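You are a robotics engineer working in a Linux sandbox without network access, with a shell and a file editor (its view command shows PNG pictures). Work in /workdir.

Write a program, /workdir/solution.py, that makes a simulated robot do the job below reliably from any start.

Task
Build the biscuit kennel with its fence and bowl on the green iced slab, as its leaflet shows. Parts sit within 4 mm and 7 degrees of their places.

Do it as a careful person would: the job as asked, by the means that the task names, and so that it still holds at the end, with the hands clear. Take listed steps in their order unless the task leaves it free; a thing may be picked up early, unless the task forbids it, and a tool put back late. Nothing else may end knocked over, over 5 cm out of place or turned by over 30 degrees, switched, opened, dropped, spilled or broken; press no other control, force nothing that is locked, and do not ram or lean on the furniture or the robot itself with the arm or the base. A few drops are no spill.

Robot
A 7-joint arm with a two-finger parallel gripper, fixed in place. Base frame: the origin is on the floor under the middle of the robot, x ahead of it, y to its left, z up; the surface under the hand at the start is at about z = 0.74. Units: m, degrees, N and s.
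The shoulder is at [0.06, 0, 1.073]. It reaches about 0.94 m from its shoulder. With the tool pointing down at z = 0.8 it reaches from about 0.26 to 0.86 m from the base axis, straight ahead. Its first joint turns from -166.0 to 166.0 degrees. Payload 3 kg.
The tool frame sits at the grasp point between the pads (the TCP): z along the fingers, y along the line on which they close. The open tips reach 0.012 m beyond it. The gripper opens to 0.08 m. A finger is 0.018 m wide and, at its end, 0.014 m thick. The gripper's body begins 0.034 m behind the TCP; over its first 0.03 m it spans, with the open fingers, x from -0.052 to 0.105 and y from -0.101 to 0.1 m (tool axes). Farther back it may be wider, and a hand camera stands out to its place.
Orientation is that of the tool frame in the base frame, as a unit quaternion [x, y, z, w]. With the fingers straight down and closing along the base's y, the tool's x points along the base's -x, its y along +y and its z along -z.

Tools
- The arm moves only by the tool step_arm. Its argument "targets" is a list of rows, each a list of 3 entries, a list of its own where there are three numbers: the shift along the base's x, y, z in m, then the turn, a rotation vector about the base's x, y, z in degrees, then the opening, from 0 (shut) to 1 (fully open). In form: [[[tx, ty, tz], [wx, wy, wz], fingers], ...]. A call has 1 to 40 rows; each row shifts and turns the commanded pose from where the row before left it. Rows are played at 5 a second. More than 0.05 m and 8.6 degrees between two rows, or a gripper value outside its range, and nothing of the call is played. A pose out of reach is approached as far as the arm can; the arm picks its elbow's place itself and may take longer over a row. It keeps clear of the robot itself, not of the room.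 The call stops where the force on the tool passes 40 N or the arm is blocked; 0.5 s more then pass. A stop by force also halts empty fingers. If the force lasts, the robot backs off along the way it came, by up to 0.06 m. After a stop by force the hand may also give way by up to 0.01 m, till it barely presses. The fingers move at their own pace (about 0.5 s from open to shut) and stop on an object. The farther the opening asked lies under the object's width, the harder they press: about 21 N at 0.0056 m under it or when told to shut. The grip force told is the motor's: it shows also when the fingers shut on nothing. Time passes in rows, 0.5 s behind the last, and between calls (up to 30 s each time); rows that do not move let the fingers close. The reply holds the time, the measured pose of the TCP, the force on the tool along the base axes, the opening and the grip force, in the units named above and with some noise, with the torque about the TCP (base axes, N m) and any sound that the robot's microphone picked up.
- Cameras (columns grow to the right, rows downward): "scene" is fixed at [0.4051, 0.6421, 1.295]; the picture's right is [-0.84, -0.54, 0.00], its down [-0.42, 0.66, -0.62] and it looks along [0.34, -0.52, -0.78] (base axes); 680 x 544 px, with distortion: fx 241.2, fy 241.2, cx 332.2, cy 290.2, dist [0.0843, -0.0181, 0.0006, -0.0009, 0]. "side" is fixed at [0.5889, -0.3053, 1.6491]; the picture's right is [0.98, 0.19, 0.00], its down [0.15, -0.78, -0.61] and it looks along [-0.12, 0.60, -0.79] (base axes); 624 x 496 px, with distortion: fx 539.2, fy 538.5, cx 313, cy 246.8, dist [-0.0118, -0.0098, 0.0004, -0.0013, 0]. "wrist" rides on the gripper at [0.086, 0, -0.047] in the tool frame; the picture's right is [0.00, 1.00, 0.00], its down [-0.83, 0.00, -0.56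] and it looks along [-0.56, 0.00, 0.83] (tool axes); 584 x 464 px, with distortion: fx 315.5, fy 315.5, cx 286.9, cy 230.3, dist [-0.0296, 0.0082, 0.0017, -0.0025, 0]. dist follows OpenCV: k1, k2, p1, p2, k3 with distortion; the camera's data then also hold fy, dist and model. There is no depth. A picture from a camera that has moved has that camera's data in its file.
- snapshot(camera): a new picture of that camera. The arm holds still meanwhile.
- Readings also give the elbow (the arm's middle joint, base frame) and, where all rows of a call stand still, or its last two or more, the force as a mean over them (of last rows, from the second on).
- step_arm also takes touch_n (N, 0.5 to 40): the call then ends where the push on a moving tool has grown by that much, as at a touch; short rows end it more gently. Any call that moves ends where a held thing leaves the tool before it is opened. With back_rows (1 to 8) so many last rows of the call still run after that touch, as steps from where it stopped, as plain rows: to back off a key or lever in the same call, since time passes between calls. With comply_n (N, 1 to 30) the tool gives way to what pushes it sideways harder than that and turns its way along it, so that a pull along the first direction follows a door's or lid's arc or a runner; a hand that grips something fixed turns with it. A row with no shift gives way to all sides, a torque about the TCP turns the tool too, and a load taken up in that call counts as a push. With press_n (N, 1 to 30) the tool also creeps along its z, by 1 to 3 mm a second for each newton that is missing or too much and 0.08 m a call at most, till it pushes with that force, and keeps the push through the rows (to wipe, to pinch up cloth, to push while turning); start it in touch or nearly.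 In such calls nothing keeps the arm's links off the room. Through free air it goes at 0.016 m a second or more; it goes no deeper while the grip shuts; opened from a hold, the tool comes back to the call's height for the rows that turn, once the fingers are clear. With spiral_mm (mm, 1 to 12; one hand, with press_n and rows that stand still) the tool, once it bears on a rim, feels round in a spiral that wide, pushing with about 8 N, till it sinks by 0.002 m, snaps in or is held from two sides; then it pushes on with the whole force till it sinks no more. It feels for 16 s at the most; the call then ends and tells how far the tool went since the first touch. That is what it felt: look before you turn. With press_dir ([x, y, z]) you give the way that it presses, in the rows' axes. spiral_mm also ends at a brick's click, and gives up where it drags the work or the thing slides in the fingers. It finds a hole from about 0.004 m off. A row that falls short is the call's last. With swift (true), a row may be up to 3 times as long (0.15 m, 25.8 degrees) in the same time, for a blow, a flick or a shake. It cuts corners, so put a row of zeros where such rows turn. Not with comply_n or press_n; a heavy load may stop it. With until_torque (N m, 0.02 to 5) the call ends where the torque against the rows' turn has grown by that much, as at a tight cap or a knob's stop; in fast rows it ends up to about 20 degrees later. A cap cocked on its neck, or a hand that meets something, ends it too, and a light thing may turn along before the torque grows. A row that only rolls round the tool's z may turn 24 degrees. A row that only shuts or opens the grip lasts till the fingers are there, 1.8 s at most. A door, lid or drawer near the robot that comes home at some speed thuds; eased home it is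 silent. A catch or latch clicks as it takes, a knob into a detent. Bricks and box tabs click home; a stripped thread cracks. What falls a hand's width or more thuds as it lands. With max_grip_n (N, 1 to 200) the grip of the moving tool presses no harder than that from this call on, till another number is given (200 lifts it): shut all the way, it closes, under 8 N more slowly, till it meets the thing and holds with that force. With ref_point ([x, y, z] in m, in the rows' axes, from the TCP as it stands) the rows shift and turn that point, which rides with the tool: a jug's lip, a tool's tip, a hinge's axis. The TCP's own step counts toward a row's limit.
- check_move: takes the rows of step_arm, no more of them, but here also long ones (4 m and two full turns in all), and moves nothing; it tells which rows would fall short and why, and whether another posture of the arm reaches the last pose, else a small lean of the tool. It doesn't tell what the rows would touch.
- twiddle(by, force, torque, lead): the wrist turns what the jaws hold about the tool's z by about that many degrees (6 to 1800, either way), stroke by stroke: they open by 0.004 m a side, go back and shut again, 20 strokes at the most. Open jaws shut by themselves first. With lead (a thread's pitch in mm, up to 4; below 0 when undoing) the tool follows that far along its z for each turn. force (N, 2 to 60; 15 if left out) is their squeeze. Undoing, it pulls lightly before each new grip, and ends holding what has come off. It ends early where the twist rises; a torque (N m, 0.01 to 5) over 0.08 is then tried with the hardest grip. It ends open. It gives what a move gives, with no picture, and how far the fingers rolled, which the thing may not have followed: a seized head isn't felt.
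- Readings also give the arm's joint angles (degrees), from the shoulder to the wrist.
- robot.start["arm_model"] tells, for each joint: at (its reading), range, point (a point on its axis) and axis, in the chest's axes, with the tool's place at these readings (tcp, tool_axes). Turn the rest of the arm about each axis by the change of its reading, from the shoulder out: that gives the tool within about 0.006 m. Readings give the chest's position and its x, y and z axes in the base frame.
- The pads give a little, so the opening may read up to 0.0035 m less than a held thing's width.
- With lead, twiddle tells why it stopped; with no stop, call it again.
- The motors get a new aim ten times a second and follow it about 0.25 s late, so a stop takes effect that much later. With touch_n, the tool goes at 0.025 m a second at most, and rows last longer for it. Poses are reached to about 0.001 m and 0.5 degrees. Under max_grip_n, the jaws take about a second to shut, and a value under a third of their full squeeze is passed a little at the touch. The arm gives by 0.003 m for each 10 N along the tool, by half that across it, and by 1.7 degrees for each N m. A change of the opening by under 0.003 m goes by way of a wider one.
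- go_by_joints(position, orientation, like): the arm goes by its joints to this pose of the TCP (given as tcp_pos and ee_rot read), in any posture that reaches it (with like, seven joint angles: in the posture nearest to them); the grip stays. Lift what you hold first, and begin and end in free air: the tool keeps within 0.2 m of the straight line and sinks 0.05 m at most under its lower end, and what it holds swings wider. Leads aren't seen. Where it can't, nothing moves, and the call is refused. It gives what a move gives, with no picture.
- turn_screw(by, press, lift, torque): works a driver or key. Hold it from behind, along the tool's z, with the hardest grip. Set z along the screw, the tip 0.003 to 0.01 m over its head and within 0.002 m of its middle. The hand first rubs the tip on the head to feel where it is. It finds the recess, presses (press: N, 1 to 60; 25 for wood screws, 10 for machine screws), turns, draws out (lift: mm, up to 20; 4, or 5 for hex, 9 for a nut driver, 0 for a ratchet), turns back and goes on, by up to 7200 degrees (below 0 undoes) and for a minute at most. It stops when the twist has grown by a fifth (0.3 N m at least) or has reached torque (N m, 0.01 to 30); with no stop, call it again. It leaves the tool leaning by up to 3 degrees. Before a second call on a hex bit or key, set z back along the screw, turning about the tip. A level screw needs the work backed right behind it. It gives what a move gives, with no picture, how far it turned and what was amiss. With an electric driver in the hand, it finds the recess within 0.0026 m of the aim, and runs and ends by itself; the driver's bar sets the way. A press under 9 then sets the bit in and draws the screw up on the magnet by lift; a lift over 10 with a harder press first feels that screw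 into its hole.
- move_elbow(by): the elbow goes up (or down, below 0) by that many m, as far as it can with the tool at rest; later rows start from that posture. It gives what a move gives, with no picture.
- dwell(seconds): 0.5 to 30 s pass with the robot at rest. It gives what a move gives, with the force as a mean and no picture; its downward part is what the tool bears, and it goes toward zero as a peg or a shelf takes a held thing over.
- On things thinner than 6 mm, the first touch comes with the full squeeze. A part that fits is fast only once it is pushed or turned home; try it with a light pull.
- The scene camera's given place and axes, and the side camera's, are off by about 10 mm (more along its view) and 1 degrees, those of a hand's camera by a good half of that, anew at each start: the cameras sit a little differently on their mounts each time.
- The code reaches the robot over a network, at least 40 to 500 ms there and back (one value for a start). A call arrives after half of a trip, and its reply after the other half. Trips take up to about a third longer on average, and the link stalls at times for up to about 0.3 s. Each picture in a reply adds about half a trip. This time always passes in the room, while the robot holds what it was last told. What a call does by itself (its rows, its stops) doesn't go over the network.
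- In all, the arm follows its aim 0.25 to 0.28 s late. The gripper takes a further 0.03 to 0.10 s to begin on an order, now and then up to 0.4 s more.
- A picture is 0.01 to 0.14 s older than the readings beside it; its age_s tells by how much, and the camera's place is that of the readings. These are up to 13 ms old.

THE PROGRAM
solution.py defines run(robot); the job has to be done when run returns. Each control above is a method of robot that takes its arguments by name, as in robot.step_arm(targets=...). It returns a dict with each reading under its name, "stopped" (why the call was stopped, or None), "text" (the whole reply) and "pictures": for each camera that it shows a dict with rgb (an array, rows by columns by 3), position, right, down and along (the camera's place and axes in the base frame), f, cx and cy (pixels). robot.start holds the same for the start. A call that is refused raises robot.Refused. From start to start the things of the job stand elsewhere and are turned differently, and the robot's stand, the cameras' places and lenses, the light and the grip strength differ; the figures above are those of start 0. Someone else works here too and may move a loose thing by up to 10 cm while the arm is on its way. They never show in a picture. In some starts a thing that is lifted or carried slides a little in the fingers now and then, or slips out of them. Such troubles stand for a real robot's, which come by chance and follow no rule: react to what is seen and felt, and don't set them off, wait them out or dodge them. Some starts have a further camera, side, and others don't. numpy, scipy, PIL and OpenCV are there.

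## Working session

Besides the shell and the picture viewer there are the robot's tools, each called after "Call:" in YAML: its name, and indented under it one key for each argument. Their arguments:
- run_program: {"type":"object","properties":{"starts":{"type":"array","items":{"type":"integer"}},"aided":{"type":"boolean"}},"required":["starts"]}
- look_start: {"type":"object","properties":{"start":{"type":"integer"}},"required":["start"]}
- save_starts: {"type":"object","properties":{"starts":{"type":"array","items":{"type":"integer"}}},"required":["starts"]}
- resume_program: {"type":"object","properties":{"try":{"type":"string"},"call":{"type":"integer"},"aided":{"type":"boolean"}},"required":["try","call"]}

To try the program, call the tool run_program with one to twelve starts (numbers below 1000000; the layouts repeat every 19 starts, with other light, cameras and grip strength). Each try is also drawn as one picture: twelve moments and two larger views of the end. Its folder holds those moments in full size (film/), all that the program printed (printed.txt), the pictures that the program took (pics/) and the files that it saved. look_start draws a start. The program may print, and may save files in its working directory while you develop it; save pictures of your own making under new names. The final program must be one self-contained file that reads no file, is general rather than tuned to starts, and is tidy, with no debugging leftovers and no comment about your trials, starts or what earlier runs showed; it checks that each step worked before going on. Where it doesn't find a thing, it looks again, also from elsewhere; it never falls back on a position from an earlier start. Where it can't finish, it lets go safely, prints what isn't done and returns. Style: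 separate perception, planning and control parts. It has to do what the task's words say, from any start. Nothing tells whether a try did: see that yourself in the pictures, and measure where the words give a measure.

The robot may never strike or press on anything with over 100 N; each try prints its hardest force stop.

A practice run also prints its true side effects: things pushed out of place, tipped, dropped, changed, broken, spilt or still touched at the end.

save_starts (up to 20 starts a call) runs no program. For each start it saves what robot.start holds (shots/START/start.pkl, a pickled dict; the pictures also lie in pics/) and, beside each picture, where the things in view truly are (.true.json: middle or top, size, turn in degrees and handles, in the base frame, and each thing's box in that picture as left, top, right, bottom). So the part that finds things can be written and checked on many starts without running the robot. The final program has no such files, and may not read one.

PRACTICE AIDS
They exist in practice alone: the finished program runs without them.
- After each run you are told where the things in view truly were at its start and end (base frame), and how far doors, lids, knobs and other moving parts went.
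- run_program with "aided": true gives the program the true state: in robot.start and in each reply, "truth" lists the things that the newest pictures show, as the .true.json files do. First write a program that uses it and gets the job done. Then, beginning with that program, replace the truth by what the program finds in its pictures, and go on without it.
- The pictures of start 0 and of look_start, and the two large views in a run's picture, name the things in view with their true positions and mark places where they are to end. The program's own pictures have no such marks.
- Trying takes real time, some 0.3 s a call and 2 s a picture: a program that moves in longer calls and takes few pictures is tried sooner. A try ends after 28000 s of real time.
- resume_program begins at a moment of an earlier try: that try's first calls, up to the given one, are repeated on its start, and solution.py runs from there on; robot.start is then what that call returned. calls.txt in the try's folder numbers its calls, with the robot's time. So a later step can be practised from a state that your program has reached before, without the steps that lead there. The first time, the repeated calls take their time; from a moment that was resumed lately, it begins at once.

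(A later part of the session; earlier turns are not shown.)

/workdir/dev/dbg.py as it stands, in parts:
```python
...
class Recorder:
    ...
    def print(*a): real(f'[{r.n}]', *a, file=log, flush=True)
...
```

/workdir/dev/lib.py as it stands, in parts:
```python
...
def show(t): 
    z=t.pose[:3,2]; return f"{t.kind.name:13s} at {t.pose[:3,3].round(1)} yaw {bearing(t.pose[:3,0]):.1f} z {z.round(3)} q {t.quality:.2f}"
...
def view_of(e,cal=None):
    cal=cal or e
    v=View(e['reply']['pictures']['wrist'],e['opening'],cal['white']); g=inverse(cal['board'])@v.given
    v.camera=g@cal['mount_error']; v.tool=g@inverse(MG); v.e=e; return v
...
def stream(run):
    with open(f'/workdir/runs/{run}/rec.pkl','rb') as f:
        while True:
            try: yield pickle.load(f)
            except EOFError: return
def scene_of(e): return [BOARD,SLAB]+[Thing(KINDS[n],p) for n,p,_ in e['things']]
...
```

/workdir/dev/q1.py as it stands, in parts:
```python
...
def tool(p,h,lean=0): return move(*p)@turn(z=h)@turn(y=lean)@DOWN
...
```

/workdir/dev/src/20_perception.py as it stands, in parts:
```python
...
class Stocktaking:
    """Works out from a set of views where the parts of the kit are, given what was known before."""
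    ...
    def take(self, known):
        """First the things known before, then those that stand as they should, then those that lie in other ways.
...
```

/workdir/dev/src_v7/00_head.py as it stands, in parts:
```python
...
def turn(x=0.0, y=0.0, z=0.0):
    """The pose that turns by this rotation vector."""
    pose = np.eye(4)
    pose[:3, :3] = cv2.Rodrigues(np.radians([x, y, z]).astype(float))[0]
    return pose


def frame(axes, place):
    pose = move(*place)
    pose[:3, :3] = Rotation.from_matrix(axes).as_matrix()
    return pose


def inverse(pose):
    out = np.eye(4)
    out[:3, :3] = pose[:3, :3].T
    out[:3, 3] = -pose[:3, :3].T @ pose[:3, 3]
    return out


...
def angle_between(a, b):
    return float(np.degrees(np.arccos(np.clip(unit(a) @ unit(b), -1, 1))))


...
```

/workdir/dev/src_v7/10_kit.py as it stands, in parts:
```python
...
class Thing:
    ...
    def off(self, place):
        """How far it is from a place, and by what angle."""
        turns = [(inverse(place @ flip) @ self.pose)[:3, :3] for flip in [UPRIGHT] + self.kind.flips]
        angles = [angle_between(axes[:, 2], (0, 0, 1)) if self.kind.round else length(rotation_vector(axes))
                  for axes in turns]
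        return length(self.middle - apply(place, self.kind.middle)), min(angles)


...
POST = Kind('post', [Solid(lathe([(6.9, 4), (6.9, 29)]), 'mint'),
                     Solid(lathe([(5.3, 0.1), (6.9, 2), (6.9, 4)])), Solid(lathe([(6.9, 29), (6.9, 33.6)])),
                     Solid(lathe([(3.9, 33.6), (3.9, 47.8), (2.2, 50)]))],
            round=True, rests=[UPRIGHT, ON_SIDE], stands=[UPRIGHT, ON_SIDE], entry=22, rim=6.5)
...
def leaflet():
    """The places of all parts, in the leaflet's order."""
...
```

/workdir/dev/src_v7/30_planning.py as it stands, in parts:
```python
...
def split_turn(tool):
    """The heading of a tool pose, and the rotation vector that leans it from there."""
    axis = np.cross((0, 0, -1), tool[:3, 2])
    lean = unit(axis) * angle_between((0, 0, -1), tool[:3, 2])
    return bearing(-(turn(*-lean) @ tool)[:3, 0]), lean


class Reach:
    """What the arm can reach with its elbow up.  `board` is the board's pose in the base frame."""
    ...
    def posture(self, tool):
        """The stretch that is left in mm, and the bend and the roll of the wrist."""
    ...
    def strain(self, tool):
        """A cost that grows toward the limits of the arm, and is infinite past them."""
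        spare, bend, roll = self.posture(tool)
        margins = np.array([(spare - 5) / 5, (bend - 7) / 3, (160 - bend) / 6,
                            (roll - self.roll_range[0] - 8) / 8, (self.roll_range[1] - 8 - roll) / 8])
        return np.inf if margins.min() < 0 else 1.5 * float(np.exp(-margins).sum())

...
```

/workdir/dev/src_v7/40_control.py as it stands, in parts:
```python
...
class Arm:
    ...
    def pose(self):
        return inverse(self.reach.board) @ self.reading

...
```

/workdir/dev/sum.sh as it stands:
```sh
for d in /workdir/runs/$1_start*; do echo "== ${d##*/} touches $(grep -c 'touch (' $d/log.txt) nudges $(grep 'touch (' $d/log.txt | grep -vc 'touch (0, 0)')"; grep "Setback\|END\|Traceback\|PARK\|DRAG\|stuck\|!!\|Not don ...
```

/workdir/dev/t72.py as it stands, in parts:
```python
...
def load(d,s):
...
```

```bash
cd /workdir/dev; cp clean_025.py ../solution.py; for s in 248 249 250 251 252 253; do echo "== $s"; grep "Setback\|END\|Traceback\|DRAG\|stuck\|!!\|Not done\|LAID\|SEEN\|laying\|Giving\|Error\|post .:" ../runs/026_start$s/log.txt | sed 's/; the commanded.*//; s/post \[[ 0-9.-]*\] h/h/' | cut -c1-170; done
```

```text
== 248
[102] laying the arm fell short
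[182] laying the arm fell short
[229] LAID [-203.    -4.7   24.6] axis -80 1.0 q 0.95
[229] LAID [ 117.3 -133.     6.5] axis 60 -0.0 q 0.63
[229] LAID [ 358.7 -107.9    7.1] axis 0 0.0 q 0.95
[229] LAID [378.9 -41.8   7.2] axis -60 0.0 q 1.33
[267] SEEN [-202.9   -4.8   25.1] axis -17 1.0 q 1.08
[267] SEEN [ 116.7 -133.1    5.7] axis 59 0.0 q 1.16
[267] SEEN [379.1 -41.6   5.8] axis -59 -0.0 q 0.99
[446] post 1: post to seat cost 10.3 from [ 116.7 -133.1    5.7] w 14 h 59 lean 45 h 135 lean 45 post [260.  24. -93.]
[468] post 2: post to seat cost 10.5 from [378.7 -42.4   5.8] w 14 h -59 lean 45 h 120 lean 45 post [247.  18. -86.]
[488] post 3: post to seat cost 2.9 from [-203.3   -4.9   25.1] w 14 h 150 lean 0 h 135 lean 0 post [152.  37. -69.]
[522] post 4: post to seat cost 9.7 from [ 368.2 -114.8    6.2] w 14 h -33 lean 49 h 165 lean 41 post [  41.   71. -109.]
[524] Setback: the post is not where it was.
[534] post 4: post to seat cost 11.4 from [ 357.9 -108.5    7.2] w 14 h -179 lean 30 h -15 lean 60 post [15. 89. 68.]
[538] Setback: the post is not where it was.
[548] post 4: post PARK post [ 362.5 -113.3    6.9] yaw -60.0 tilt 90.0 q 1.00 cost 14.5 from [370.  -61.8   7. ] w 14 h -164 lean 0 h 120 lean 0 post [119.  38. -82.]
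[570] post 4: post to seat cost 9.9 from [ 376.1 -134.2    6. ] w 14 h -60 lean 49 h 165 lean 41 post [  41.   71. -109.]
[658] END [] clock 1528.2 calls 658 cpu 290
== 249
[75] laying the arm fell short
[159] laying the arm fell short
[243] laying the arm fell short
[331] laying the arm fell short
[416] laying the arm fell short
[502] laying the arm fell short
[587] LAID [-364.  -180.7   15.7] axis 180 1.0 q 1.13
[587] LAID [-243.9 -136.7   24.7] axis -71 1.0 q 1.0
[587] LAID [ -14.7 -174.5   15.9] axis 63 1.0 q 1.14
[587] LAID [375.7 -74.2   6.4] axis -60 0.0 q 0.97
[624] SEEN [-363.6 -180.5   16.1] axis -10 1.0 q 1.06
[624] SEEN [-244.2 -136.6   25.1] axis -2 1.0 q 0.78
[624] SEEN [ -14.7 -174.4   16.1] axis -149 1.0 q 1.05
[624] SEEN [375.1 -74.2   7.1] axis -60 0.0 q 1.02
[807] post 1: post to seat cost 4.1 from [ -14.7 -174.4   16.1] w 14 h -180 lean 16 h 165 lean 16 post [157.  37. -90.]
[832] post 2: post to seat cost 9.9 from [375.1 -74.2   7.1] w 14 h -60 lean 45 h -165 lean 45 post [  34.   88. -127.]
[856] post 3: post to seat cost 2.7 from [-244.2 -136.6   25.1] w 14 h 135 lean 0 h 135 lean 0 post [ 92.  46. -59.]
[882] post 4: post to seat cost 3.4 from [-363.6 -180.5   16.1] w 14 h -180 lean 8 h 135 lean 8 post [ 29.  53. -60.]
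[967] END [] clock 2087.2 calls 967 cpu 419
== 250
[51] laying the arm fell short
[64] Giving up: the arm fell short.
[65] Not done: back gable, front gable, right wall, left wall, left roof, right roof, ridge stick, bowl, post 1, post 2, post 3, post 4, side rail, front rail.
[65] END ['back gable'] clock 129.4 calls 65 cpu 38
== 251
[61] laying stopped in row 20: the held thing left the tool
[173] LAID [-274.8   88.8   25.3] axis 121 1.0 q 0.83
[173] LAID [120.6 -75.3   7. ] axis 180 -0.0 q 1.14
[173] LAID [ 374.5 -119.5    7.3] axis -60 0.0 q 1.44
[211] SEEN [-274.9   89.1   25.6] axis -157 1.0 q 0.86
[211] SEEN [132.2 -76.3  24.3] axis -152 1.0 q 0.35
[211] SEEN [ 374.5 -119.7    6.9] axis -59 0.0 q 1.03
[312] Setback: stopped in row 22: the held thing left the tool
[417] post 1: post to seat cost 6.3 from [139.  -70.   12.7] w 14 h 20 lean 35 h 135 lean 32 post [171.  26. -78.]
[421] post 1: post to seat cost 3.9 from [-275.4   88.8   25.6] w 14 h 120 lean 16 h 165 lean 16 post [128.  43. -98.]
[447] post 2: post to seat cost 9.1 from [ 376.7 -120.9    6.8] w 14 h -58 lean 49 h 120 lean 41 post [168.  21. -76.]
[471] post 3: post PARK post [362.5 -98.3   6.9] yaw -150.0 tilt 90.0 q 1.00 cost 15.3 from [121.4 -75.3   7.1] w 50 h 91 lean 0 h -150 lean 0 post [  43.   51. -165.]
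[494] post 3: post to seat cost 10.1 from [ 376.2 -118.4    7. ] w 14 h -60 lean 49 h 165 lean 41 post [  27.   74. -108.]
[903] Not done: post 4, side rail, front rail.
[903] END ['post 4'] clock 2046.8 calls 903 cpu 356
== 252
[143] LAID [-180.   -74.     6.7] axis 0 0.0 q 1.25
[143] LAID [ 104.7 -134.8    6.8] axis -30 -0.0 q 1.38
[143] LAID [ 180.1 -133.9    6.8] axis 180 -0.0 q 0.78
[143] LAID [ 373.6 -119.9    7.1] axis -60 -0.0 q 1.3
[181] SEEN [-179.5  -73.7    6.8] axis -1 -0.0 q 1.24
[181] SEEN [ 373.6 -119.7    6.8] axis -57 0.0 q 0.86
[366] post 1: post to seat cost 9.1 from [ 373.6 -119.7    6.8] w 14 h -57 lean 49 h 135 lean 41 post [176.  28. -85.]
[393] post 2: post PARK post [-216.7 -147.5    6.9] yaw -60.0 tilt 90.0 q 1.00 cost 15.3 from [-179.5  -73.7    6.8] w 50 h 89 lean 0 h 120 lean 0 post [269.  20. -26.]
[413] post 2: post to seat cost 11.3 from [-194.9 -134.7    6.5] w 14 h -150 lean 30 h -15 lean 60 post [37. 86. 67.]
[448] post 3: post to seat cost 11.0 from [ 105.2 -134.6    6.8] w 14 h -30 lean 49 h 165 lean 41 post [  25.   74. -109.]
[475] post 4: post to seat cost 11.8 from [ 181.3 -132.3    7.5] w 14 h -180 lean 49 h 120 lean 41 post [ 57.  32. -71.]
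[570] END [] clock 1344.9 calls 570 cpu 176
== 253
[167] laying the post is not where it was
[181] laying the arm fell short
[194] Giving up: the arm fell short.
[195] Not done: back gable, front gable, right wall, left wall, left roof, right roof, ridge stick, bowl, post 1, post 2, post 3, post 4, side rail, front rail.
[195] END ['back gable'] clock 532.7 calls 195 cpu 144
```

```bash
cd /workdir/dev; sed -n 20,82p src/30_planning.py; sed -n 547,607p src/30_planning.py; cat > t87.py <<'E'
from lib import *
def tcp(r): return frame(Rotation.from_quat(r['ee_rot']).as_matrix(),np.array(r['tcp_pos'])*1000)
for s,ns in ((248,(102,182)),(249,(75,)),(250,(51,64)),(253,(181,194))):
    prev=None
    for e in stream(f'026_start{s}'):
        r=e['reply']
        if e['call']=='start': reach=Reach(r)
        if e.get('n') in ns:
            print('==',s,e['n'],e['tag'],len(e['args']['targets']),'joints',prev['joint angles'],'->',r['joint angles']); print([l for l in r['text'].split('\n') if 'row' in l or 'short' in l])
            reach.board=e['board']; T=tcp(prev); rows=e['args']['targets']
            for i,(a,b,_) in enumerate(rows):
                T=frame(turn(*b)[:3,:3]@T[:3,:3],T[:3,3]+np.array(a)*1000); P=inverse(e['board'])@T
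                if i%5==0 or i==len(rows)-1: print('  ',i,P[:3,3].round(),P[:3,2].round(2),'h %.0f'%split_turn(P)[0],np.round(reach.posture(P)),round(reach.strain(P),1))
            P=inverse(e['board'])@tcp(r); print('   got',P[:3,3].round(),P[:3,2].round(2),'h %.0f'%split_turn(P)[0],np.round(reach.posture(P)),round(reach.strain(P),1))
        if e.get('n',0)>=max(ns): break
        if 'tcp_pos' in r: prev=r
E
python t87.py
```

```text
CARRY_HEIGHT = 62.0                         # things are carried no lower, so that they clear a post wherever it stands


def pointing(place, heading, lean=0.0):
    """A tool pose.  The camera looks toward the heading, and a lean above zero raises it."""
    return move(*place) @ turn(z=heading) @ turn(y=lean) @ DOWN


def split_turn(tool):
    """The heading of a tool pose, and the rotation vector that leans it from there."""
    axis = np.cross((0, 0, -1), tool[:3, 2])
    lean = unit(axis) * angle_between((0, 0, -1), tool[:3, 2])
    return bearing(-(turn(*-lean) @ tool)[:3, 0]), lean


class Reach:
    """What the arm can reach with its elbow up.  `board` is the board's pose in the base frame."""

    def __init__(self, start):
        model = start['arm_model']
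        points, axes = np.array(model['point']) * 1000, np.array(model['axis'])
        self.base_shoulder = np.array(start['chest position']) * 1000 + points[1] @ np.array(start['chest axes'])
        self.upper, self.fore = length(points[3] - points[1]), length(points[5] - points[3])
        self.crank = angle_between(points[5] - points[3], axes[4])
        hand = np.array(model['tcp']) * 1000 - points[5]
        self.ahead, self.aside = hand @ axes[6], length(np.cross(hand, axes[6]))
        self.roll_range = model['range'][6]
        self.board = np.eye(4)

    @property
    def shoulder(self):
        return apply(inverse(self.board), self.base_shoulder)

    def posture(self, tool):
        """The stretch that is left in mm, and the bend and the roll of the wrist."""
        along = tool[:3, 2]
        hub = tool[:3, 3] - self.ahead * along - self.shoulder
        outward = unit(hub - (hub @ along) * along)
        wrist = hub - self.aside * outward
        span = length(wrist)
        cosine = (self.fore ** 2 + span ** 2 - self.upper ** 2) / (2 * self.fore * span)
        dip = np.arccos(min(cosine, 1)) + np.radians(self.crank) - np.arcsin(wrist[2] / span)
        forearm = np.r_[unit(wrist[:2]) * np.cos(dip), -np.sin(dip)]
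        bend = bearing((forearm @ along, forearm @ outward)) if outward[:2] @ hub[:2] > 0 else -90
        middle = np.mean(self.roll_range)
        roll = middle + wrap(bearing((-outward @ tool[:3, 0], outward @ tool[:3, 1])) - middle)
        return self.upper + self.fore - span, bend, roll

    def strain(self, tool):
        """A cost that grows toward the limits of the arm, and is infinite past them."""
        spare, bend, roll = self.posture(tool)
        margins = np.array([(spare - 5) / 5, (bend - 7) / 3, (160 - bend) / 6,
                            (roll - self.roll_range[0] - 8) / 8, (self.roll_range[1] - 8 - roll) / 8])
        return np.inf if margins.min() < 0 else 1.5 * float(np.exp(-margins).sum())

    def drawn_in(self, tool, spare=8):
        """The pose, moved toward the robot as far as it takes to reach it."""
        inward = unit((self.shoulder - tool[:3, 3]) * (1, 1, 0))
        while self.posture(tool)[0] < spare:
            tool = move(*inward) @ tool
        return tool


    def viewpoint(self, target, heading, lean, height, obstacles):
        """A safe tool pose near that height whose camera sees the target clear of the fingers."""
        tool = pointing((0, 0, height), heading, lean)
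        camera, sight = apply(tool, CAMERA), tool[:3, :3] @ (-0.45, 0, 1)
        tool = move(*(target - camera - sight * (target[2] - camera[2]) / sight[2])) @ tool
        for _ in range(60):
            tool = self.reach.drawn_in(tool, 15)
            if min(obstacles.gaps(tool, 80)) > 18:
                break
            tool = move(*unit((-tool[0, 3], -100 - tool[1, 3], 300)) * 5) @ tool
        return tool

    def lookouts(self, tool, opening, obstacles):
        """Two poses behind a grasp from which to see the part: a far one to the side and a near one in line."""
        near = self.reach.drawn_in(tool @ move(z=-45), 4)
        for aside, back in ((50, 100), (-50, 100), (25, 100), (-25, 100), (0, 100)):
            far = self.reach.drawn_in(tool @ move(y=aside, z=-back), 4)
            if all(min(obstacles.gaps(pose, opening)) > 8 for pose in self.line(far, near)[:-1]):
                return far, near
        return self.reach.drawn_in(move(z=60) @ near, 4), near

    def line(self, start, end, step=30.0):
        """Poses from one to another, one to a row, that set off and arrive gently.  The wrist rolls the way it can."""
        (heading, lean), (end_heading, end_lean) = split_turn(start), split_turn(end)
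        sweep = wrap(bearing(end[:3, 3] - self.reach.shoulder) - bearing(start[:3, 3] - self.reach.shoulder))
        roll = self.reach.posture(end)[2] - self.reach.posture(start)[2]
        spin = sweep - roll + wrap(end_heading - heading - sweep + roll)
        shift, tilt = end[:3, 3] - start[:3, 3], end_lean - lean
        rows = max(length(shift) / step, (abs(spin) + length(tilt)) / 8)
        count = int(np.ceil(max(1.5 * rows, np.sqrt(length(shift) * 15 / step), 1)))
        shares = np.arange(1, count + 1) / count
        return [move(*start[:3, 3] + s * shift) @ turn(*lean + s * tilt) @ turn(z=heading + s * spin) @ DOWN
                for s in 3 * shares ** 2 - 2 * shares ** 3]

    def crossing(self, start, end, step):
        """Poses from one to another that are in reach.  The tool goes upright where the wrist would bend back."""
        way = self.line(start, end, step)
        bends = [self.reach.posture(tool)[1] for tool in [start] + way]
        if min(bends) < min(bends[0], bends[-1], 8) - 3:
            stops = [start] + [pointing(tool[:3, 3], split_turn(tool)[0]) for tool in (start, end)] + [end]
            way = [tool for a, b in zip(stops, stops[1:]) for tool in self.line(a, b, step)]
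        return [self.reach.drawn_in(tool, 3) for tool in way]

    def route(self, start, end, obstacles, opening, held=None, step=30.0):
        """Poses that lead up and across to over the end, no higher than it has to be.

        The pose of a held thing is given in the tool frame.
        """
        def clear(tool):
            if held:
                thing = Thing(held.kind, tool @ held.pose)
                if apply(thing.pose, held.kind.corners)[:, 2].min() < CARRY_HEIGHT or obstacles.gap(thing) < 12:
                    return False
            return tool[2, 3] > CARRY_HEIGHT + 15 and min(obstacles.gaps(tool, opening)) > 12

        for height in np.arange(min(start[2, 3], end[2, 3]), 480, 12):
            top = [self.reach.drawn_in(move(z=max(height - tool[2, 3], 0)) @ tool, 4) for tool in (start, end)]
            across = self.crossing(*top, step)
            if all(clear(tool) for tool in [top[0]] + across):
                return self.line(start, top[0], step) + across
        raise Trouble('there is no clear way for the hand')
== 248 102 ['laying_build', 'approach', 'travel', 'play', 'send'] 40 joints [-28.5, 13.0, 59.0, 163.4, 30.7, -10.5, -112.3] -> [-29.0, 22.4, 47.8, 168.4, -1.6, -32.7, -10.6]
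['out of reach, approached as far as the arm can: row 13 (row 13: joint 6 at its end (1 is at the shoulder); short by 0.001 m and 3.0 degrees)']
   0 [ -32. -174.   88.] [-0.    0.35 -0.94] h 148 [458. -12. -82.] inf
   5 [ -32. -174.   88.] [-0.    0.44 -0.9 ] h 114 [467. -21. -51.] inf
   10 [ -32. -174.   88.] [ 0.    0.53 -0.85] h 80 [474. -30. -21.] inf
   15 [ -32. -174.   88.] [ 0.    0.61 -0.79] h 46 [477. -38.   6.] inf
   20 [ -32. -174.   88.] [ 0.    0.68 -0.73] h 14 [477. -44.  31.] inf
   25 [ -32. -174.   88.] [ 0.    0.74 -0.67] h -16 [476. -45.  51.] inf
   30 [ -32. -174.   88.] [ 0.    0.79 -0.62] h -42 [475. -40.  65.] inf
   35 [ -32. -174.   88.] [ 0.    0.83 -0.56] h -64 [474. -26.  74.] inf
   39 [ -32. -174.   88.] [ 0.    0.85 -0.53] h -77 [474. -11.  80.] inf
   got [ -32. -174.   89.] [ 0.    0.55 -0.84] h 69 [475. -32. -12.] inf
== 248 182 ['laying_build', 'grasp', 'creep', 'play', 'send'] 11 joints [-8.5, 25.3, 34.1, 151.7, 164.0, 49.1, -12.9] -> [-8.2, 26.1, 33.7, 150.8, 163.9, 48.9, -13.2]
['out of reach, approached as far as the arm can: row 3 (row 3: joint 5 at its end (1 is at the shoulder); short by 0.004 m and 1.0 degrees)']
   0 [ -81. -112.   41.] [-0.01  0.87 -0.5 ] h -90 [400.  33.  73.] 0.0
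   5 [ -81. -100.   34.] [-0.01  0.87 -0.5 ] h -90 [386.  32.  73.] 0.0
   10 [-81. -88.  26.] [-0.01  0.87 -0.5 ] h -90 [371.  31.  73.] 0.0
   got [ -79. -111.   40.] [-0.01  0.87 -0.5 ] h -90 [398.  33.  73.] 0.0
== 249 75 ['laying_build', 'approach', 'travel', 'play', 'send'] 29 joints [75.9, 33.2, -60.2, 145.4, 134.0, 54.6, -181.0] -> [120.9, 73.2, -68.9, 160.2, 163.5, 66.5, -208.5]
['out of reach, approached as far as the arm can: row 10 (row 10: joint 5, 7 at its end (1 is at the shoulder); short by 0.01 m and 6.0 degrees)']
   0 [ 174. -223.   81.] [ 0.01  0.78 -0.62] h 139 [ 396.  -24. -120.] inf
   5 [ 128. -240.   81.] [ 0.07  0.8  -0.59] h 171 [ 425.  -36. -154.] inf
   10 [  86. -255.   80.] [ 0.13  0.82 -0.56] h -159 [ 442.  -44. -186.] inf
   15 [  51. -267.   80.] [ 0.17  0.83 -0.53] h -135 [ 447.  -38. -217.] inf
   20 [  26. -276.   79.] [ 0.2   0.84 -0.51] h -117 [456. -90. -31.] inf
   25 [  11. -282.   79.] [ 0.22  0.84 -0.5 ] h -106 [469. -90. -51.] inf
   28 [   8. -283.   79.] [ 0.22  0.84 -0.49] h -105 [472. -90. -54.] inf
   got [ 103. -247.   82.] [ 0.1   0.8  -0.59] h -171 [ 437.  -45. -169.] inf
== 250 51 ['laying_build', 'approach', 'travel', 'play', 'send'] 35 joints [8.9, 14.8, -3.4, 126.6, 16.6, 41.6, -112.2] -> [-8.3, -12.0, 70.2, 173.9, 60.7, 8.1, -208.3]
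['out of reach, approached as far as the arm can: row 27 (row 27: joint 4, 7 at its end (1 is at the shoulder); short by 0.002 m and 6.0 degrees)']
   0 [ 177. -126.  151.] [-0.15  0.09 -0.98] h 150 [ 255.   41. -101.] 0.0
   5 [ 158. -135.  147.] [-0.  0. -1.] h 156 [ 280.   36. -103.] 0.0
   10 [  66. -176.  129.] [-0. -0. -1.] h -173 [ 365.   28. -127.] 0.0
   15 [ -49. -227.  106.] [-0. -0. -1.] h -134 [ 459.   20. -153.] 0.0
   20 [-129. -263.   90.] [-0. -0. -1.] h -108 [ 509.   15. -168.] 0.1
   25 [-138. -267.   89.] [ 0.04  0.15 -0.99] h -105 [ 542.   -1. -167.] inf
   30 [-138. -267.   89.] [ 0.18  0.67 -0.72] h -105 [ 558.  -55. -125.] inf
   34 [-138. -267.   89.] [ 0.22  0.84 -0.5 ] h -105 [561.  57. -44.] 0.0
   got [-139. -265.   88.] [ 0.04  0.13 -0.99] h -105 [ 535.    2. -167.] inf
== 250 64 ['laying_build', 'recover', 'free_hand', 'back_off', 'creep', 'play', 'send'] 7 joints [-3.1, -45.9, 66.0, 173.7, 65.1, 42.0, -208.2] -> [-3.1, -45.9, 66.0, 173.7, 65.1, 42.0, -208.2]
["out of reach, approached as far as the arm can: row 1 (row 1: the arm would meet the robot's body; short by 0.004 m and 0.0 degrees)"]
   0 [-139. -263.  154.] [ 0.04  0.12 -0.99] h -105 [ 536.   23. -166.] 0.0
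   5 [-140. -266.  175.] [ 0.04  0.12 -0.99] h -105 [ 534.   29. -166.] 0.0
   6 [-140. -266.  179.] [ 0.04  0.12 -0.99] h -105 [ 534.   31. -166.] 0.0
   got [-139. -263.  150.] [ 0.04  0.12 -0.99] h -105 [ 536.   21. -167.] 0.0
== 253 181 ['laying_build', 'approach', 'travel', 'feel', 'creep', 'play', 'send'] 3 joints [-11.6, -32.9, 100.4, 170.5, -147.6, 30.0, 31.8] -> [-11.7, -32.9, 100.4, 170.5, -147.6, 30.0, 31.8]
["out of reach, approached as far as the arm can: row 1 (row 1: the arm would meet the robot's body; short by 0.004 m and 0.0 degrees)"]
   0 [ -68. -257.   76.] [ 0.14  0.81 -0.57] h -100 [548.  38. -70.] 0.0
   2 [ -68. -257.   68.] [ 0.14  0.81 -0.57] h -100 [543.  43. -67.] 0.0
   got [ -68. -257.   80.] [ 0.14  0.81 -0.57] h -100 [551.  35. -71.] 0.0
== 253 194 ['laying_build', 'recover', 'free_hand', 'back_off', 'creep', 'play', 'send'] 7 joints [-6.7, -32.3, 94.3, 171.3, -147.4, 28.4, 29.3] -> [-6.7, -32.3, 94.3, 171.3, -147.4, 28.4, 29.3]
["out of reach, approached as far as the arm can: row 1 (row 1: the arm would meet the robot's body; short by 0.004 m and 0.0 degrees)"]
   0 [ -69. -261.   94.] [ 0.14  0.81 -0.57] h -100 [562.  27. -75.] 0.0
   5 [ -72. -278.  106.] [ 0.14  0.81 -0.57] h -100 [583.  24. -75.] 0.0
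   6 [ -73. -282.  108.] [ 0.14  0.81 -0.57] h -100 [587.  24. -75.] 0.0
   got [ -68. -258.   91.] [ 0.14  0.81 -0.57] h -100 [558.  27. -75.] 0.0
```

```bash
cd /workdir/dev; cat > t88.py <<'E'
from lib import *
def tcp(r): return frame(Rotation.from_quat(r['ee_rot']).as_matrix(),np.array(r['tcp_pos'])*1000)
def tw(reach,tool):
    along=tool[:3,2]; hub=tool[:3,3]-reach.ahead*along-reach.shoulder
    return angle_between(np.cross(hub,along),np.cross((0,0,1),hub))
R=[]
for d in sorted(glob.glob('/workdir/runs/02[2346]_*/rec.pkl')):
    d=d.split('/')[3]
    for e in stream(d):
        r=e['reply']
        if e['call']=='start': reach=Reach(r); continue
        if e['call']!='step_arm': continue
        reach.board=e['board']; P=inverse(e['board'])@tcp(r)
        R.append((d,e['n'],'plain' if d[:3]!='026' or 'build' in e['tag'] else 'lay',*reach.posture(P),tw(reach,P),angle_between(P[:3,2],(0,0,-1)),r['joint angles'],'out of reach' in r['text'],e['tag'][-5:-2]))
pickle.dump(R,open('post88.pkl','wb'))
for kind in ('plain','lay'):
    S=[x for x in R if x[2]==kind]; print(kind,len(S),'spare',np.percentile([x[3] for x in S],[50,99,99.9,100]),'twist',np.percentile([x[6] for x in S],[50,99,99.9,100]))
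    for key in (3,6):
        seen=set()
        for x in sorted(S,key=lambda x:-x[key]):
            if (x[0],x[1]//25) in seen: continue
            seen.add((x[0],x[1]//25)); print('  ',x[0],x[1],np.round(x[3:8]),x[8],x[9],x[10])
            if len(seen)==9: break
        print()
E
python t88.py
```

```text
plain 9487 spare [141.16 376.   398.29 415.94] twist [ 0.42 44.88 54.64 56.33]
   023_start217 232 [416.  21. -72.   8.   8.] [31.1, -1.5, 6.2, 157.3, 20.8, 22.4, -86.3] False ['work_on', 'approach', 'travel']
   024_start234 319 [410.  27. -21.   0.   0.] [-55.5, 13.4, 105.2, 155.7, -26.0, 30.0, -2.4] False ['work_on', 'approach', 'travel']
   023_start215 397 [408.  28. -21.   0.   0.] [15.0, -5.9, 41.3, 156.4, 7.6, 28.6, -26.1] False ['work_on', 'approach', 'travel']
   023_start218 48 [406.  30. -72.   8.   8.] [51.2, -8.4, 4.4, 155.7, 15.8, 30.7, -82.9] False ['look_over_table', 'look_at', 'travel']
   023_start218 118 [406.  30. -81.   0.   0.] [54.5, -6.4, -0.3, 156.0, 0.1, 30.2, -80.8] False ['work_on', 'approach', 'travel']
   023_start215 418 [404.  28. -10.   0.   0.] [16.6, -5.3, 50.0, 155.7, 7.9, 28.0, -15.8] False ['work_on', 'approach', 'travel']
   023_start217 264 [ 402.   39. -129.   12.   16.] [24.2, -4.3, 13.6, 154.8, 21.1, 41.2, -144.7] False ['work_on', 'approach', 'travel']
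   024_start234 341 [400.  28. -10.   0.   0.] [-57.2, 5.6, 120.6, 154.9, -10.0, 28.6, -2.8] False ['work_on', 'approach', 'travel']
   024_start228 302 [400.  35. -18.   3.   8.] [28.9, -3.1, 27.1, 155.0, -2.2, 35.4, -16.6] False ['work_on', 'approach', 'travel']

   026_start252 424 [51. 89. 73. 56. 60.] [12.7, 55.8, -7.9, 66.8, 58.6, 93.5, 49.7] False ['deliver', 'carry', 'travel']
   026_start252 439 [ 10. 102.  73.  56.  60.] [3.9, 67.4, -4.9, 43.0, 55.2, 103.9, 57.2] False ['look_around', 'rise', 'creep']
   026_start252 485 [219.  23. -88.  52.  49.] [43.2, 44.2, -25.4, 112.4, -73.8, 30.1, -40.3] False ['work_on', 'grasp', 'creep']
   026_start251 456 [60. 54. 82. 50. 49.] [-15.5, 63.5, 10.2, 70.9, 51.7, 54.6, 59.8] False ['work_on', 'grasp', 'set_fingers']
   026_start251 504 [55. 56. 81. 50. 49.] [-15.7, 64.5, 10.4, 69.3, 50.4, 55.6, 60.0] False ['work_on', 'grasp', 'creep']
   026_start252 376 [56. 56. 82. 50. 49.] [-12.8, 63.9, 6.1, 69.3, 54.3, 57.6, 59.1] False ['work_on', 'grasp', 'creep']
   026_start252 372 [62. 57. 82. 50. 49.] [-14.5, 61.0, 5.5, 71.7, 54.3, 59.3, 58.5] False ['settle', 'feel', 'creep']
   026_start251 498 [62. 59. 82. 50. 49.] [-18.2, 60.1, 9.4, 72.2, 49.8, 58.9, 60.1] False ['examine', 'feel', 'creep']
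   026_start248 579 [108.  55.  76.  49.  49.] [-20.8, 54.1, 4.9, 86.9, 55.9, 58.9, 47.7] False ['work_on', 'grasp', 'creep']

lay 847 spare [223.55 557.61 557.63 557.65] twist [  9.58  98.14 111.63 111.7 ]
   026_start253 183 [558.  27. -75.  78.  55.] [-6.7, -32.3, 94.3, 171.3, -147.4, 28.4, 29.3] True ['untangle', 'rise', 'creep']
   026_start250 52 [ 536.   11. -166.    2.    7.] [-4.4, -29.3, 68.2, 173.7, 65.0, 25.4, -208.5] True ['untangle', 'rise', 'creep']
   026_start249 253 [535.  23.   3.   0.  10.] [36.0, -47.3, 59.7, 173.8, 63.2, 42.4, -37.5] False ['look_around', 'look_at', 'travel']
   026_start249 341 [533.  23.   3.   1.  10.] [36.7, -46.3, 58.6, 173.7, 61.6, 41.6, -36.7] False ['look_around', 'look_at', 'travel']
   026_start249 85 [532.  23.   3.   1.  10.] [36.3, -46.6, 59.3, 173.6, 61.9, 42.0, -36.8] False ['look_around', 'look_at', 'travel']
   026_start249 169 [532.  23.   3.   0.  10.] [37.5, -44.8, 57.6, 173.7, 60.6, 40.1, -36.0] False ['look_around', 'look_at', 'travel']
   026_start249 512 [532.  24.   3.   0.  10.] [36.7, -46.3, 58.5, 173.6, 61.4, 41.9, -36.5] False ['look_around', 'look_at', 'travel']
   026_start249 426 [531.  23.   3.   1.  10.] [38.5, -43.7, 56.4, 173.7, 58.7, 39.2, -35.0] False ['look_around', 'look_at', 'travel']
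   026_start253 92 [530.  38.  70.  84.  60.] [22.2, 0.9, 1.7, 171.9, 140.9, 54.3, 5.1] False ['laying_build', 'approach', 'travel']

   026_start253 98 [433.  55.  56. 112.  60.] [34.9, 21.1, 6.0, 158.3, 161.4, 58.6, -2.2] False ['laying_build', 'grasp', 'creep']
   026_start253 100 [443.  47.  64. 104.  60.] [34.9, 16.5, 6.6, 159.8, 161.3, 55.7, -0.8] False ['lift', 'rise', 'creep']
   026_start248 178 [411.  35.  72.  99.  61.] [-9.6, 23.8, 34.8, 153.3, 163.6, 49.6, -12.0] True ['settle', 'feel', 'creep']
   026_start248 174 [467.  24.  79.  85.  60.] [44.9, 10.2, -23.5, 162.2, 152.5, 54.4, 8.8] False ['travel', 'feel', 'creep']
   026_start253 180 [551.  35. -71.  81.  55.] [-11.6, -32.9, 100.4, 170.5, -147.6, 30.0, 31.8] False ['laying_build', 'approach', 'travel']
   026_start253 150 [410.  24.  73.  79.  60.] [45.3, 27.6, -28.4, 150.8, 135.8, 65.2, 14.0] False ['laying_build', 'grasp', 'creep']
   026_start253 148 [434.  24.  73.  77.  60.] [44.7, 23.8, -31.4, 154.7, 131.8, 65.7, 13.6] False ['settle', 'feel', 'creep']
   026_start252 130 [329.  27.  74.  67.  60.] [16.7, 33.2, 17.4, 133.0, 99.4, 47.5, 15.0] False ['laying_build', 'grasp', 'creep']
   026_start252 124 [349.  28.  75.  65.  60.] [13.7, 27.7, 15.3, 137.2, 94.1, 50.3, 18.0] False ['examine', 'feel', 'creep']
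```

```bash
cd /workdir/dev; cat > t89.py <<'E'
from lib import *
for s,a,b in ((248,229,267),(251,173,211),(252,143,181),(249,587,624)):
    es=[]
    for e in stream(f'026_start{s}'):
        if e['call']=='snapshot' and a<e['n']<=b: es.append(e)
        if e.get('n',0)>=b: break
    pickle.dump(es,open(f'lying/sweep{s}.pk','wb'))
E
python t89.py; cat > t90.py <<'E'
from lib import *
import lib
for s in sys.argv[1:]:
    c=pickle.load(open(f'lying/sweep{s}.pk','rb')); vs=[view_of(e,c[0]) for e in c]; known=scene_of(c[0])[2:]
    ly=[k for k in known if k.kind is POST and abs(k.pose[2,2])<.7]; print(s,[show(t) for t in ly])
    st=Stocktaking(vs,leaflet()); st.found=[k for k in known if k not in ly]; lib.DEBUG=int(os.environ.get('D',0)); t0=time.time()
    f=st.take([]); lib.DEBUG=0
    for t in f:
        if t.kind is POST and t not in known: print('  ->',show(t),np.round(min(t.off(l.pose) for l in ly)))
    print(round(time.time()-t0),'s')
E
(D=2 python t90.py 248 251 > o1.txt &  D=2 python t90.py 252 > o2.txt; wait); cat o1.txt o2.txt | cut -c1-330
```

```text
248 ['post          at [ 333.7 -108.1    7.1] yaw 0.5 z [1.   0.01 0.  ] q 1.00', 'post          at [ 104.6 -154.6    6.5] yaw -120.4 z [ 0.51  0.86 -0.  ] q 1.00', 'post          at [366.5 -20.1   7.2] yaw -60.2 z [ 0.5  -0.87  0.  ] q 1.00']
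    0.43 post          at [369.4 -34.4   0.8] yaw 0.0 z [0. 0. 1.] q 0.18 True
    0.33 post          at [37.8 55.  25.8] yaw 0.0 z [-0. -0.  1.] q 0.00 False
    0.33 post          at [ 111.3 -140.9   -0.9] yaw -0.2 z [-0.  0.  1.] q 0.22 True
    0.31 post          at [50.3 64.3 18.4] yaw 0.3 z [ 0. -0.  1.] q 0.00 True
    0.3 post          at [ 86.2 197.2  -2.7] yaw -0.0 z [-0. -0.  1.] q 0.00 False
    0.28 post          at [-74.9 205.   -2. ] yaw -0.1 z [-0. -0.  1.] q 0.04 False
    0.21 post          at [108.7 204.2  -0.4] yaw 0.0 z [ 0. -0.  1.] q 0.01 False
    0.2 post          at [71.9 66.  17.9] yaw 0.0 z [ 0. -0.  1.] q 0.00 True
    0.18 post          at [  88.3 -138.3    7.2] yaw -0.3 z [0. 0. 1.] q 0.07 False
    0.16 post          at [ 53.6 200.   -4.1] yaw 0.0 z [0. 0. 1.] q 0.00 False
    0.76 post          at [ 104.1 -154.7    5.8] yaw -120.4 z [ 0.51  0.86 -0.  ] q 1.12 True
    0.74 post          at [ 121.6 -125.     5.5] yaw 59.1 z [-0.51 -0.86 -0.  ] q 0.72 True
    0.74 post          at [ 122.5 -123.8    5. ] yaw 57.9 z [-0.53 -0.85 -0.  ] q 0.56 True
    0.74 post          at [ 105.  -153.8    3.3] yaw 61.9 z [0.46 0.87 0.17] q 0.59 True
    0.73 post          at [ 104.1 -154.8    5.8] yaw -120.4 z [ 0.51  0.86 -0.  ] q 1.10 True
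    0.73 post          at [ 110.1 -154.5    3.9] yaw 76.0 z [0.24 0.96 0.11] q 0.29 True
    0.73 post          at [385.1 -53.3   5.7] yaw 118.5 z [-0.48  0.88  0.  ] q 0.38 True
    0.73 post          at [ 121.4 -124.8    5.7] yaw -119.8 z [-0.5  -0.87  0.  ] q 0.67 True
    0.73 post          at [364.5 -21.7   8.1] yaw 130.7 z [ 0.65 -0.75 -0.15] q 0.77 True
    0.72 post          at [383.2 -55.4  11.3] yaw -71.1 z [-0.31  0.9  -0.3 ] q 0.30 False
    0.72 post          at [386.3 -52.9   6.4] yaw 120.3 z [-0.53  0.85  0.  ] q 0.36 True
    0.71 post          at [ 120.7 -128.     3.9] yaw -126.5 z [-0.57 -0.78  0.26] q 0.34 True
    0.71 post          at [373.6 -23.3   2. ] yaw -80.7 z [ 0.15 -0.93  0.33] q 0.46 True
    0.69 post          at [ 103.9 -154.7    5.7] yaw -120.7 z [ 0.51  0.86 -0.  ] q 1.14 True
    0.69 post          at [ 121.4 -124.8    5.7] yaw 60.2 z [-0.5  -0.87 -0.  ] q 0.67 True
    0.66 post          at [385.9 -54.8   5.9] yaw -61.5 z [-0.47  0.88 -0.  ] q 0.33 True
  -> post          at [ 103.9 -154.7    5.7] yaw -120.7 z [ 0.51  0.86 -0.  ] q 1.14 [1. 0.]
  -> post          at [365.9 -20.    6.5] yaw -59.1 z [ 0.51 -0.86  0.  ] q 1.02 [1. 1.]
11 s
251 ['post          at [362.2 -97.7   7.3] yaw -60.5 z [ 0.49 -0.87  0.  ] q 1.00', 'post          at [145.6 -75.4   7. ] yaw -0.3 z [-1.  0. -0.] q 1.00']
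    0.36 post          at [ 364.1 -114.2    0.5] yaw -0.0 z [-0. -0.  1.] q 0.19 True
    0.34 post          at [132.2 -76.3  -0.8] yaw -0.1 z [-0. -0.  1.] q 0.25 True
    0.32 post          at [-73.7 206.3  -1. ] yaw -0.1 z [-0.  0.  1.] q 0.07 False
    0.26 post          at [35.7 53.6 27.1] yaw 0.0 z [-0.  0.  1.] q 0.05 False
    0.26 post          at [107.6 198.9  -3.9] yaw -0.0 z [-0.  0.  1.] q 0.01 False
    0.18 post          at [66.1 62.4 17.9] yaw -0.1 z [-0. -0.  1.] q 0.00 True
    0.17 post          at [103.1  27.8  24.6] yaw 0.0 z [-0. -0.  1.] q 0.01 True
    0.17 post          at [ 92.1 197.5  -3.1] yaw -0.0 z [0. 0. 1.] q 0.00 False
    0.15 post          at [46.9 71.4 18.2] yaw 0.1 z [-0.  0.  1.] q 0.06 True
    0.14 post          at [ 351.  -115.6    6.4] yaw -0.0 z [-0. -0.  1.] q 0.04 False
    0.76 post          at [ 358.6 -106.1   11.3] yaw 146.8 z [ 0.8  -0.52 -0.3 ] q 0.34 False
    0.76 post          at [ 358.9 -116.6   14.5] yaw 175.1 z [ 0.89 -0.08 -0.46] q 0.28 False
    0.74 post          at [ 380.1 -120.1    3.4] yaw 154.1 z [-0.85  0.41  0.34] q 0.46 True
    0.74 post          at [ 382.2 -125.1    0.4] yaw 131.5 z [-0.63  0.72  0.29] q 0.39 False
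    0.73 post          at [ 378.2 -117.8    5.6] yaw 170.5 z [-0.94  0.16  0.29] q 0.26 False
    0.72 post          at [360.8 -99.4   8.4] yaw 128.6 z [ 0.61 -0.77 -0.17] q 0.75 True
    0.72 post          at [ 386.  -119.3   -4.5] yaw 170.1 z [-0.75  0.13  0.65] q 0.27 False
    0.71 post          at [ 379.1 -128.6    6.2] yaw 118.1 z [-0.47  0.88  0.  ] q 0.56 True
    0.71 post          at [ 382.2 -110.     3.1] yaw -162.4 z [-0.89 -0.28  0.35] q 0.23 True
    0.71 post          at [ 357.4 -110.1   18.3] yaw 163.7 z [ 0.74 -0.22 -0.64] q 0.26 False
    0.71 post          at [ 365.1 -102.1    7.8] yaw 115.8 z [ 0.44 -0.9  -0.  ] q 0.54 True
    0.7 post          at [ 381.3 -124.5    2.4] yaw 135.0 z [-0.68  0.68  0.27] q 0.61 True
    0.7 post          at [ 358.8 -123.    13.2] yaw -151.8 z [ 0.82  0.44 -0.36] q 0.33 False
    0.64 post          at [ 378.1 -129.2    6. ] yaw -64.3 z [-0.42  0.91 -0.  ] q 0.60 True
    0.64 post          at [ 361.5 -104.4    6.8] yaw 130.7 z [ 0.65 -0.76 -0.  ] q 0.51 True
    0.49 post          at [ 364.2 -121.1    9.7] yaw -145.2 z [ 0.81  0.56 -0.17] q 0.26 True
  -> post          at [361.4 -98.2   6.9] yaw -58.8 z [ 0.52 -0.86  0.  ] q 0.99 [0. 2.]
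  -> post          at [132.2 -76.3  -0.8] yaw -0.1 z [-0. -0.  1.] q 0.35 [21. 90.]
10 s
252 ['post          at [  83.  -122.3    6.8] yaw 150.1 z [ 0.87 -0.5  -0.  ] q 1.00', 'post          at [360.9 -98.4   7.1] yaw 120.5 z [ 0.51 -0.86 -0.  ] q 1.00', 'post          at [-205.   -74.     6.7] yaw -0.0 z [ 1. -0.  0.] q 1.00', 'post          at [ 205.1 -133.9    6.8] yaw -0.0 z [-1.  0. -0.] q 1.00']
    0.52 post          at [-191.3  -74.     1.4] yaw 0.0 z [0. 0. 1.] q 0.25 True
    0.47 post          at [  98.8 -131.     0. ] yaw -0.2 z [-0.  0.  1.] q 0.18 True
    0.44 post          at [ 186.9 -133.7    0.6] yaw -0.1 z [-0. -0.  1.] q 0.18 True
    0.36 post          at [ 361.4 -113.2    1.1] yaw 0.3 z [0. 0. 1.] q 0.20 True
    0.31 post          at [-72.5 206.2  -1.1] yaw -0.1 z [ 0. -0.  1.] q 0.08 False
    0.2 post          at [ 173.8 -132.8    6.4] yaw 0.1 z [ 0. -0.  1.] q 0.06 False
    0.15 post          at [  77.7 -129.9    8. ] yaw -0.0 z [-0.  0.  1.] q 0.03 False
    0.12 post          at [ 343.2 -114.     6.9] yaw -0.0 z [-0.  0.  1.] q 0.04 False
    0.75 post          at [ 357.  -110.7   11.9] yaw 161.7 z [ 0.89 -0.29 -0.36] q 0.29 False
    0.74 post          at [-173.8  -73.6    7. ] yaw -0.2 z [-1.  0. -0.] q 0.50 True
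    0.73 post          at [ 382.8 -120.5   -0. ] yaw 156.8 z [-0.84  0.36  0.41] q 0.26 False
    0.73 post          at [-204.5  -73.5    6.8] yaw 179.5 z [ 1.   -0.01 -0.  ] q 1.18 True
    0.72 post          at [ 382.7 -121.5   -0.4] yaw 148.1 z [-0.78  0.48  0.4 ] q 0.33 False
    0.71 post          at [ 355.5 -103.7   11.4] yaw 141.1 z [ 0.75 -0.6  -0.28] q 0.39 False
    0.71 post          at [-170.2  -73.8    9.7] yaw 0.3 z [-0.98 -0.01 -0.2 ] q 0.86 True
    0.71 post          at [-205.1  -73.3    7.2] yaw -0.9 z [ 1.   -0.02  0.  ] q 1.06 True
    0.7 post          at [360.8 -98.7   6.5] yaw -58.0 z [ 0.53 -0.85  0.  ] q 0.91 True
    0.7 post          at [ 378.8 -126.9    4.5] yaw 123.9 z [-0.55  0.82  0.14] q 0.55 True
    0.7 post          at [ 351.4 -112.7   15.3] yaw 176.7 z [ 0.87 -0.05 -0.49] q 0.27 False
    0.7 post          at [-173.8  -73.7    6.9] yaw 179.4 z [-1.    0.01  0.  ] q 0.47 True
    0.69 post          at [ 388.8 -114.9    0.9] yaw -175.2 z [-0.93 -0.08  0.37] q 0.17 False
    0.69 post          at [-176.1  -78.    17.2] yaw -17.2 z [-0.79  0.24 -0.56] q 0.36 False
    0.69 post          at [-204.6  -73.4    6.9] yaw 179.4 z [ 1.   -0.01 -0.  ] q 1.14 True
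    0.68 post          at [-173.4  -72.8    4.4] yaw -175.0 z [-0.97 -0.09  0.23] q 0.50 True
    0.64 post          at [ 378.6 -129.1    6. ] yaw -61.2 z [-0.48  0.88 -0.  ] q 0.49 True
    0.63 post          at [-205.1  -73.4    7. ] yaw -0.6 z [ 1.   -0.01  0.  ] q 1.05 True
    0.61 post          at [-174.3  -73.7    7.1] yaw 179.4 z [-1.    0.01  0.  ] q 0.44 True
  -> post          at [-204.5  -73.5    6.8] yaw 179.5 z [ 1.   -0.01 -0.  ] q 1.18 [1. 0.]
  -> post          at [360.8 -98.7   6.5] yaw -58.0 z [ 0.53 -0.85  0.  ] q 0.91 [1. 2.]
14 s
```

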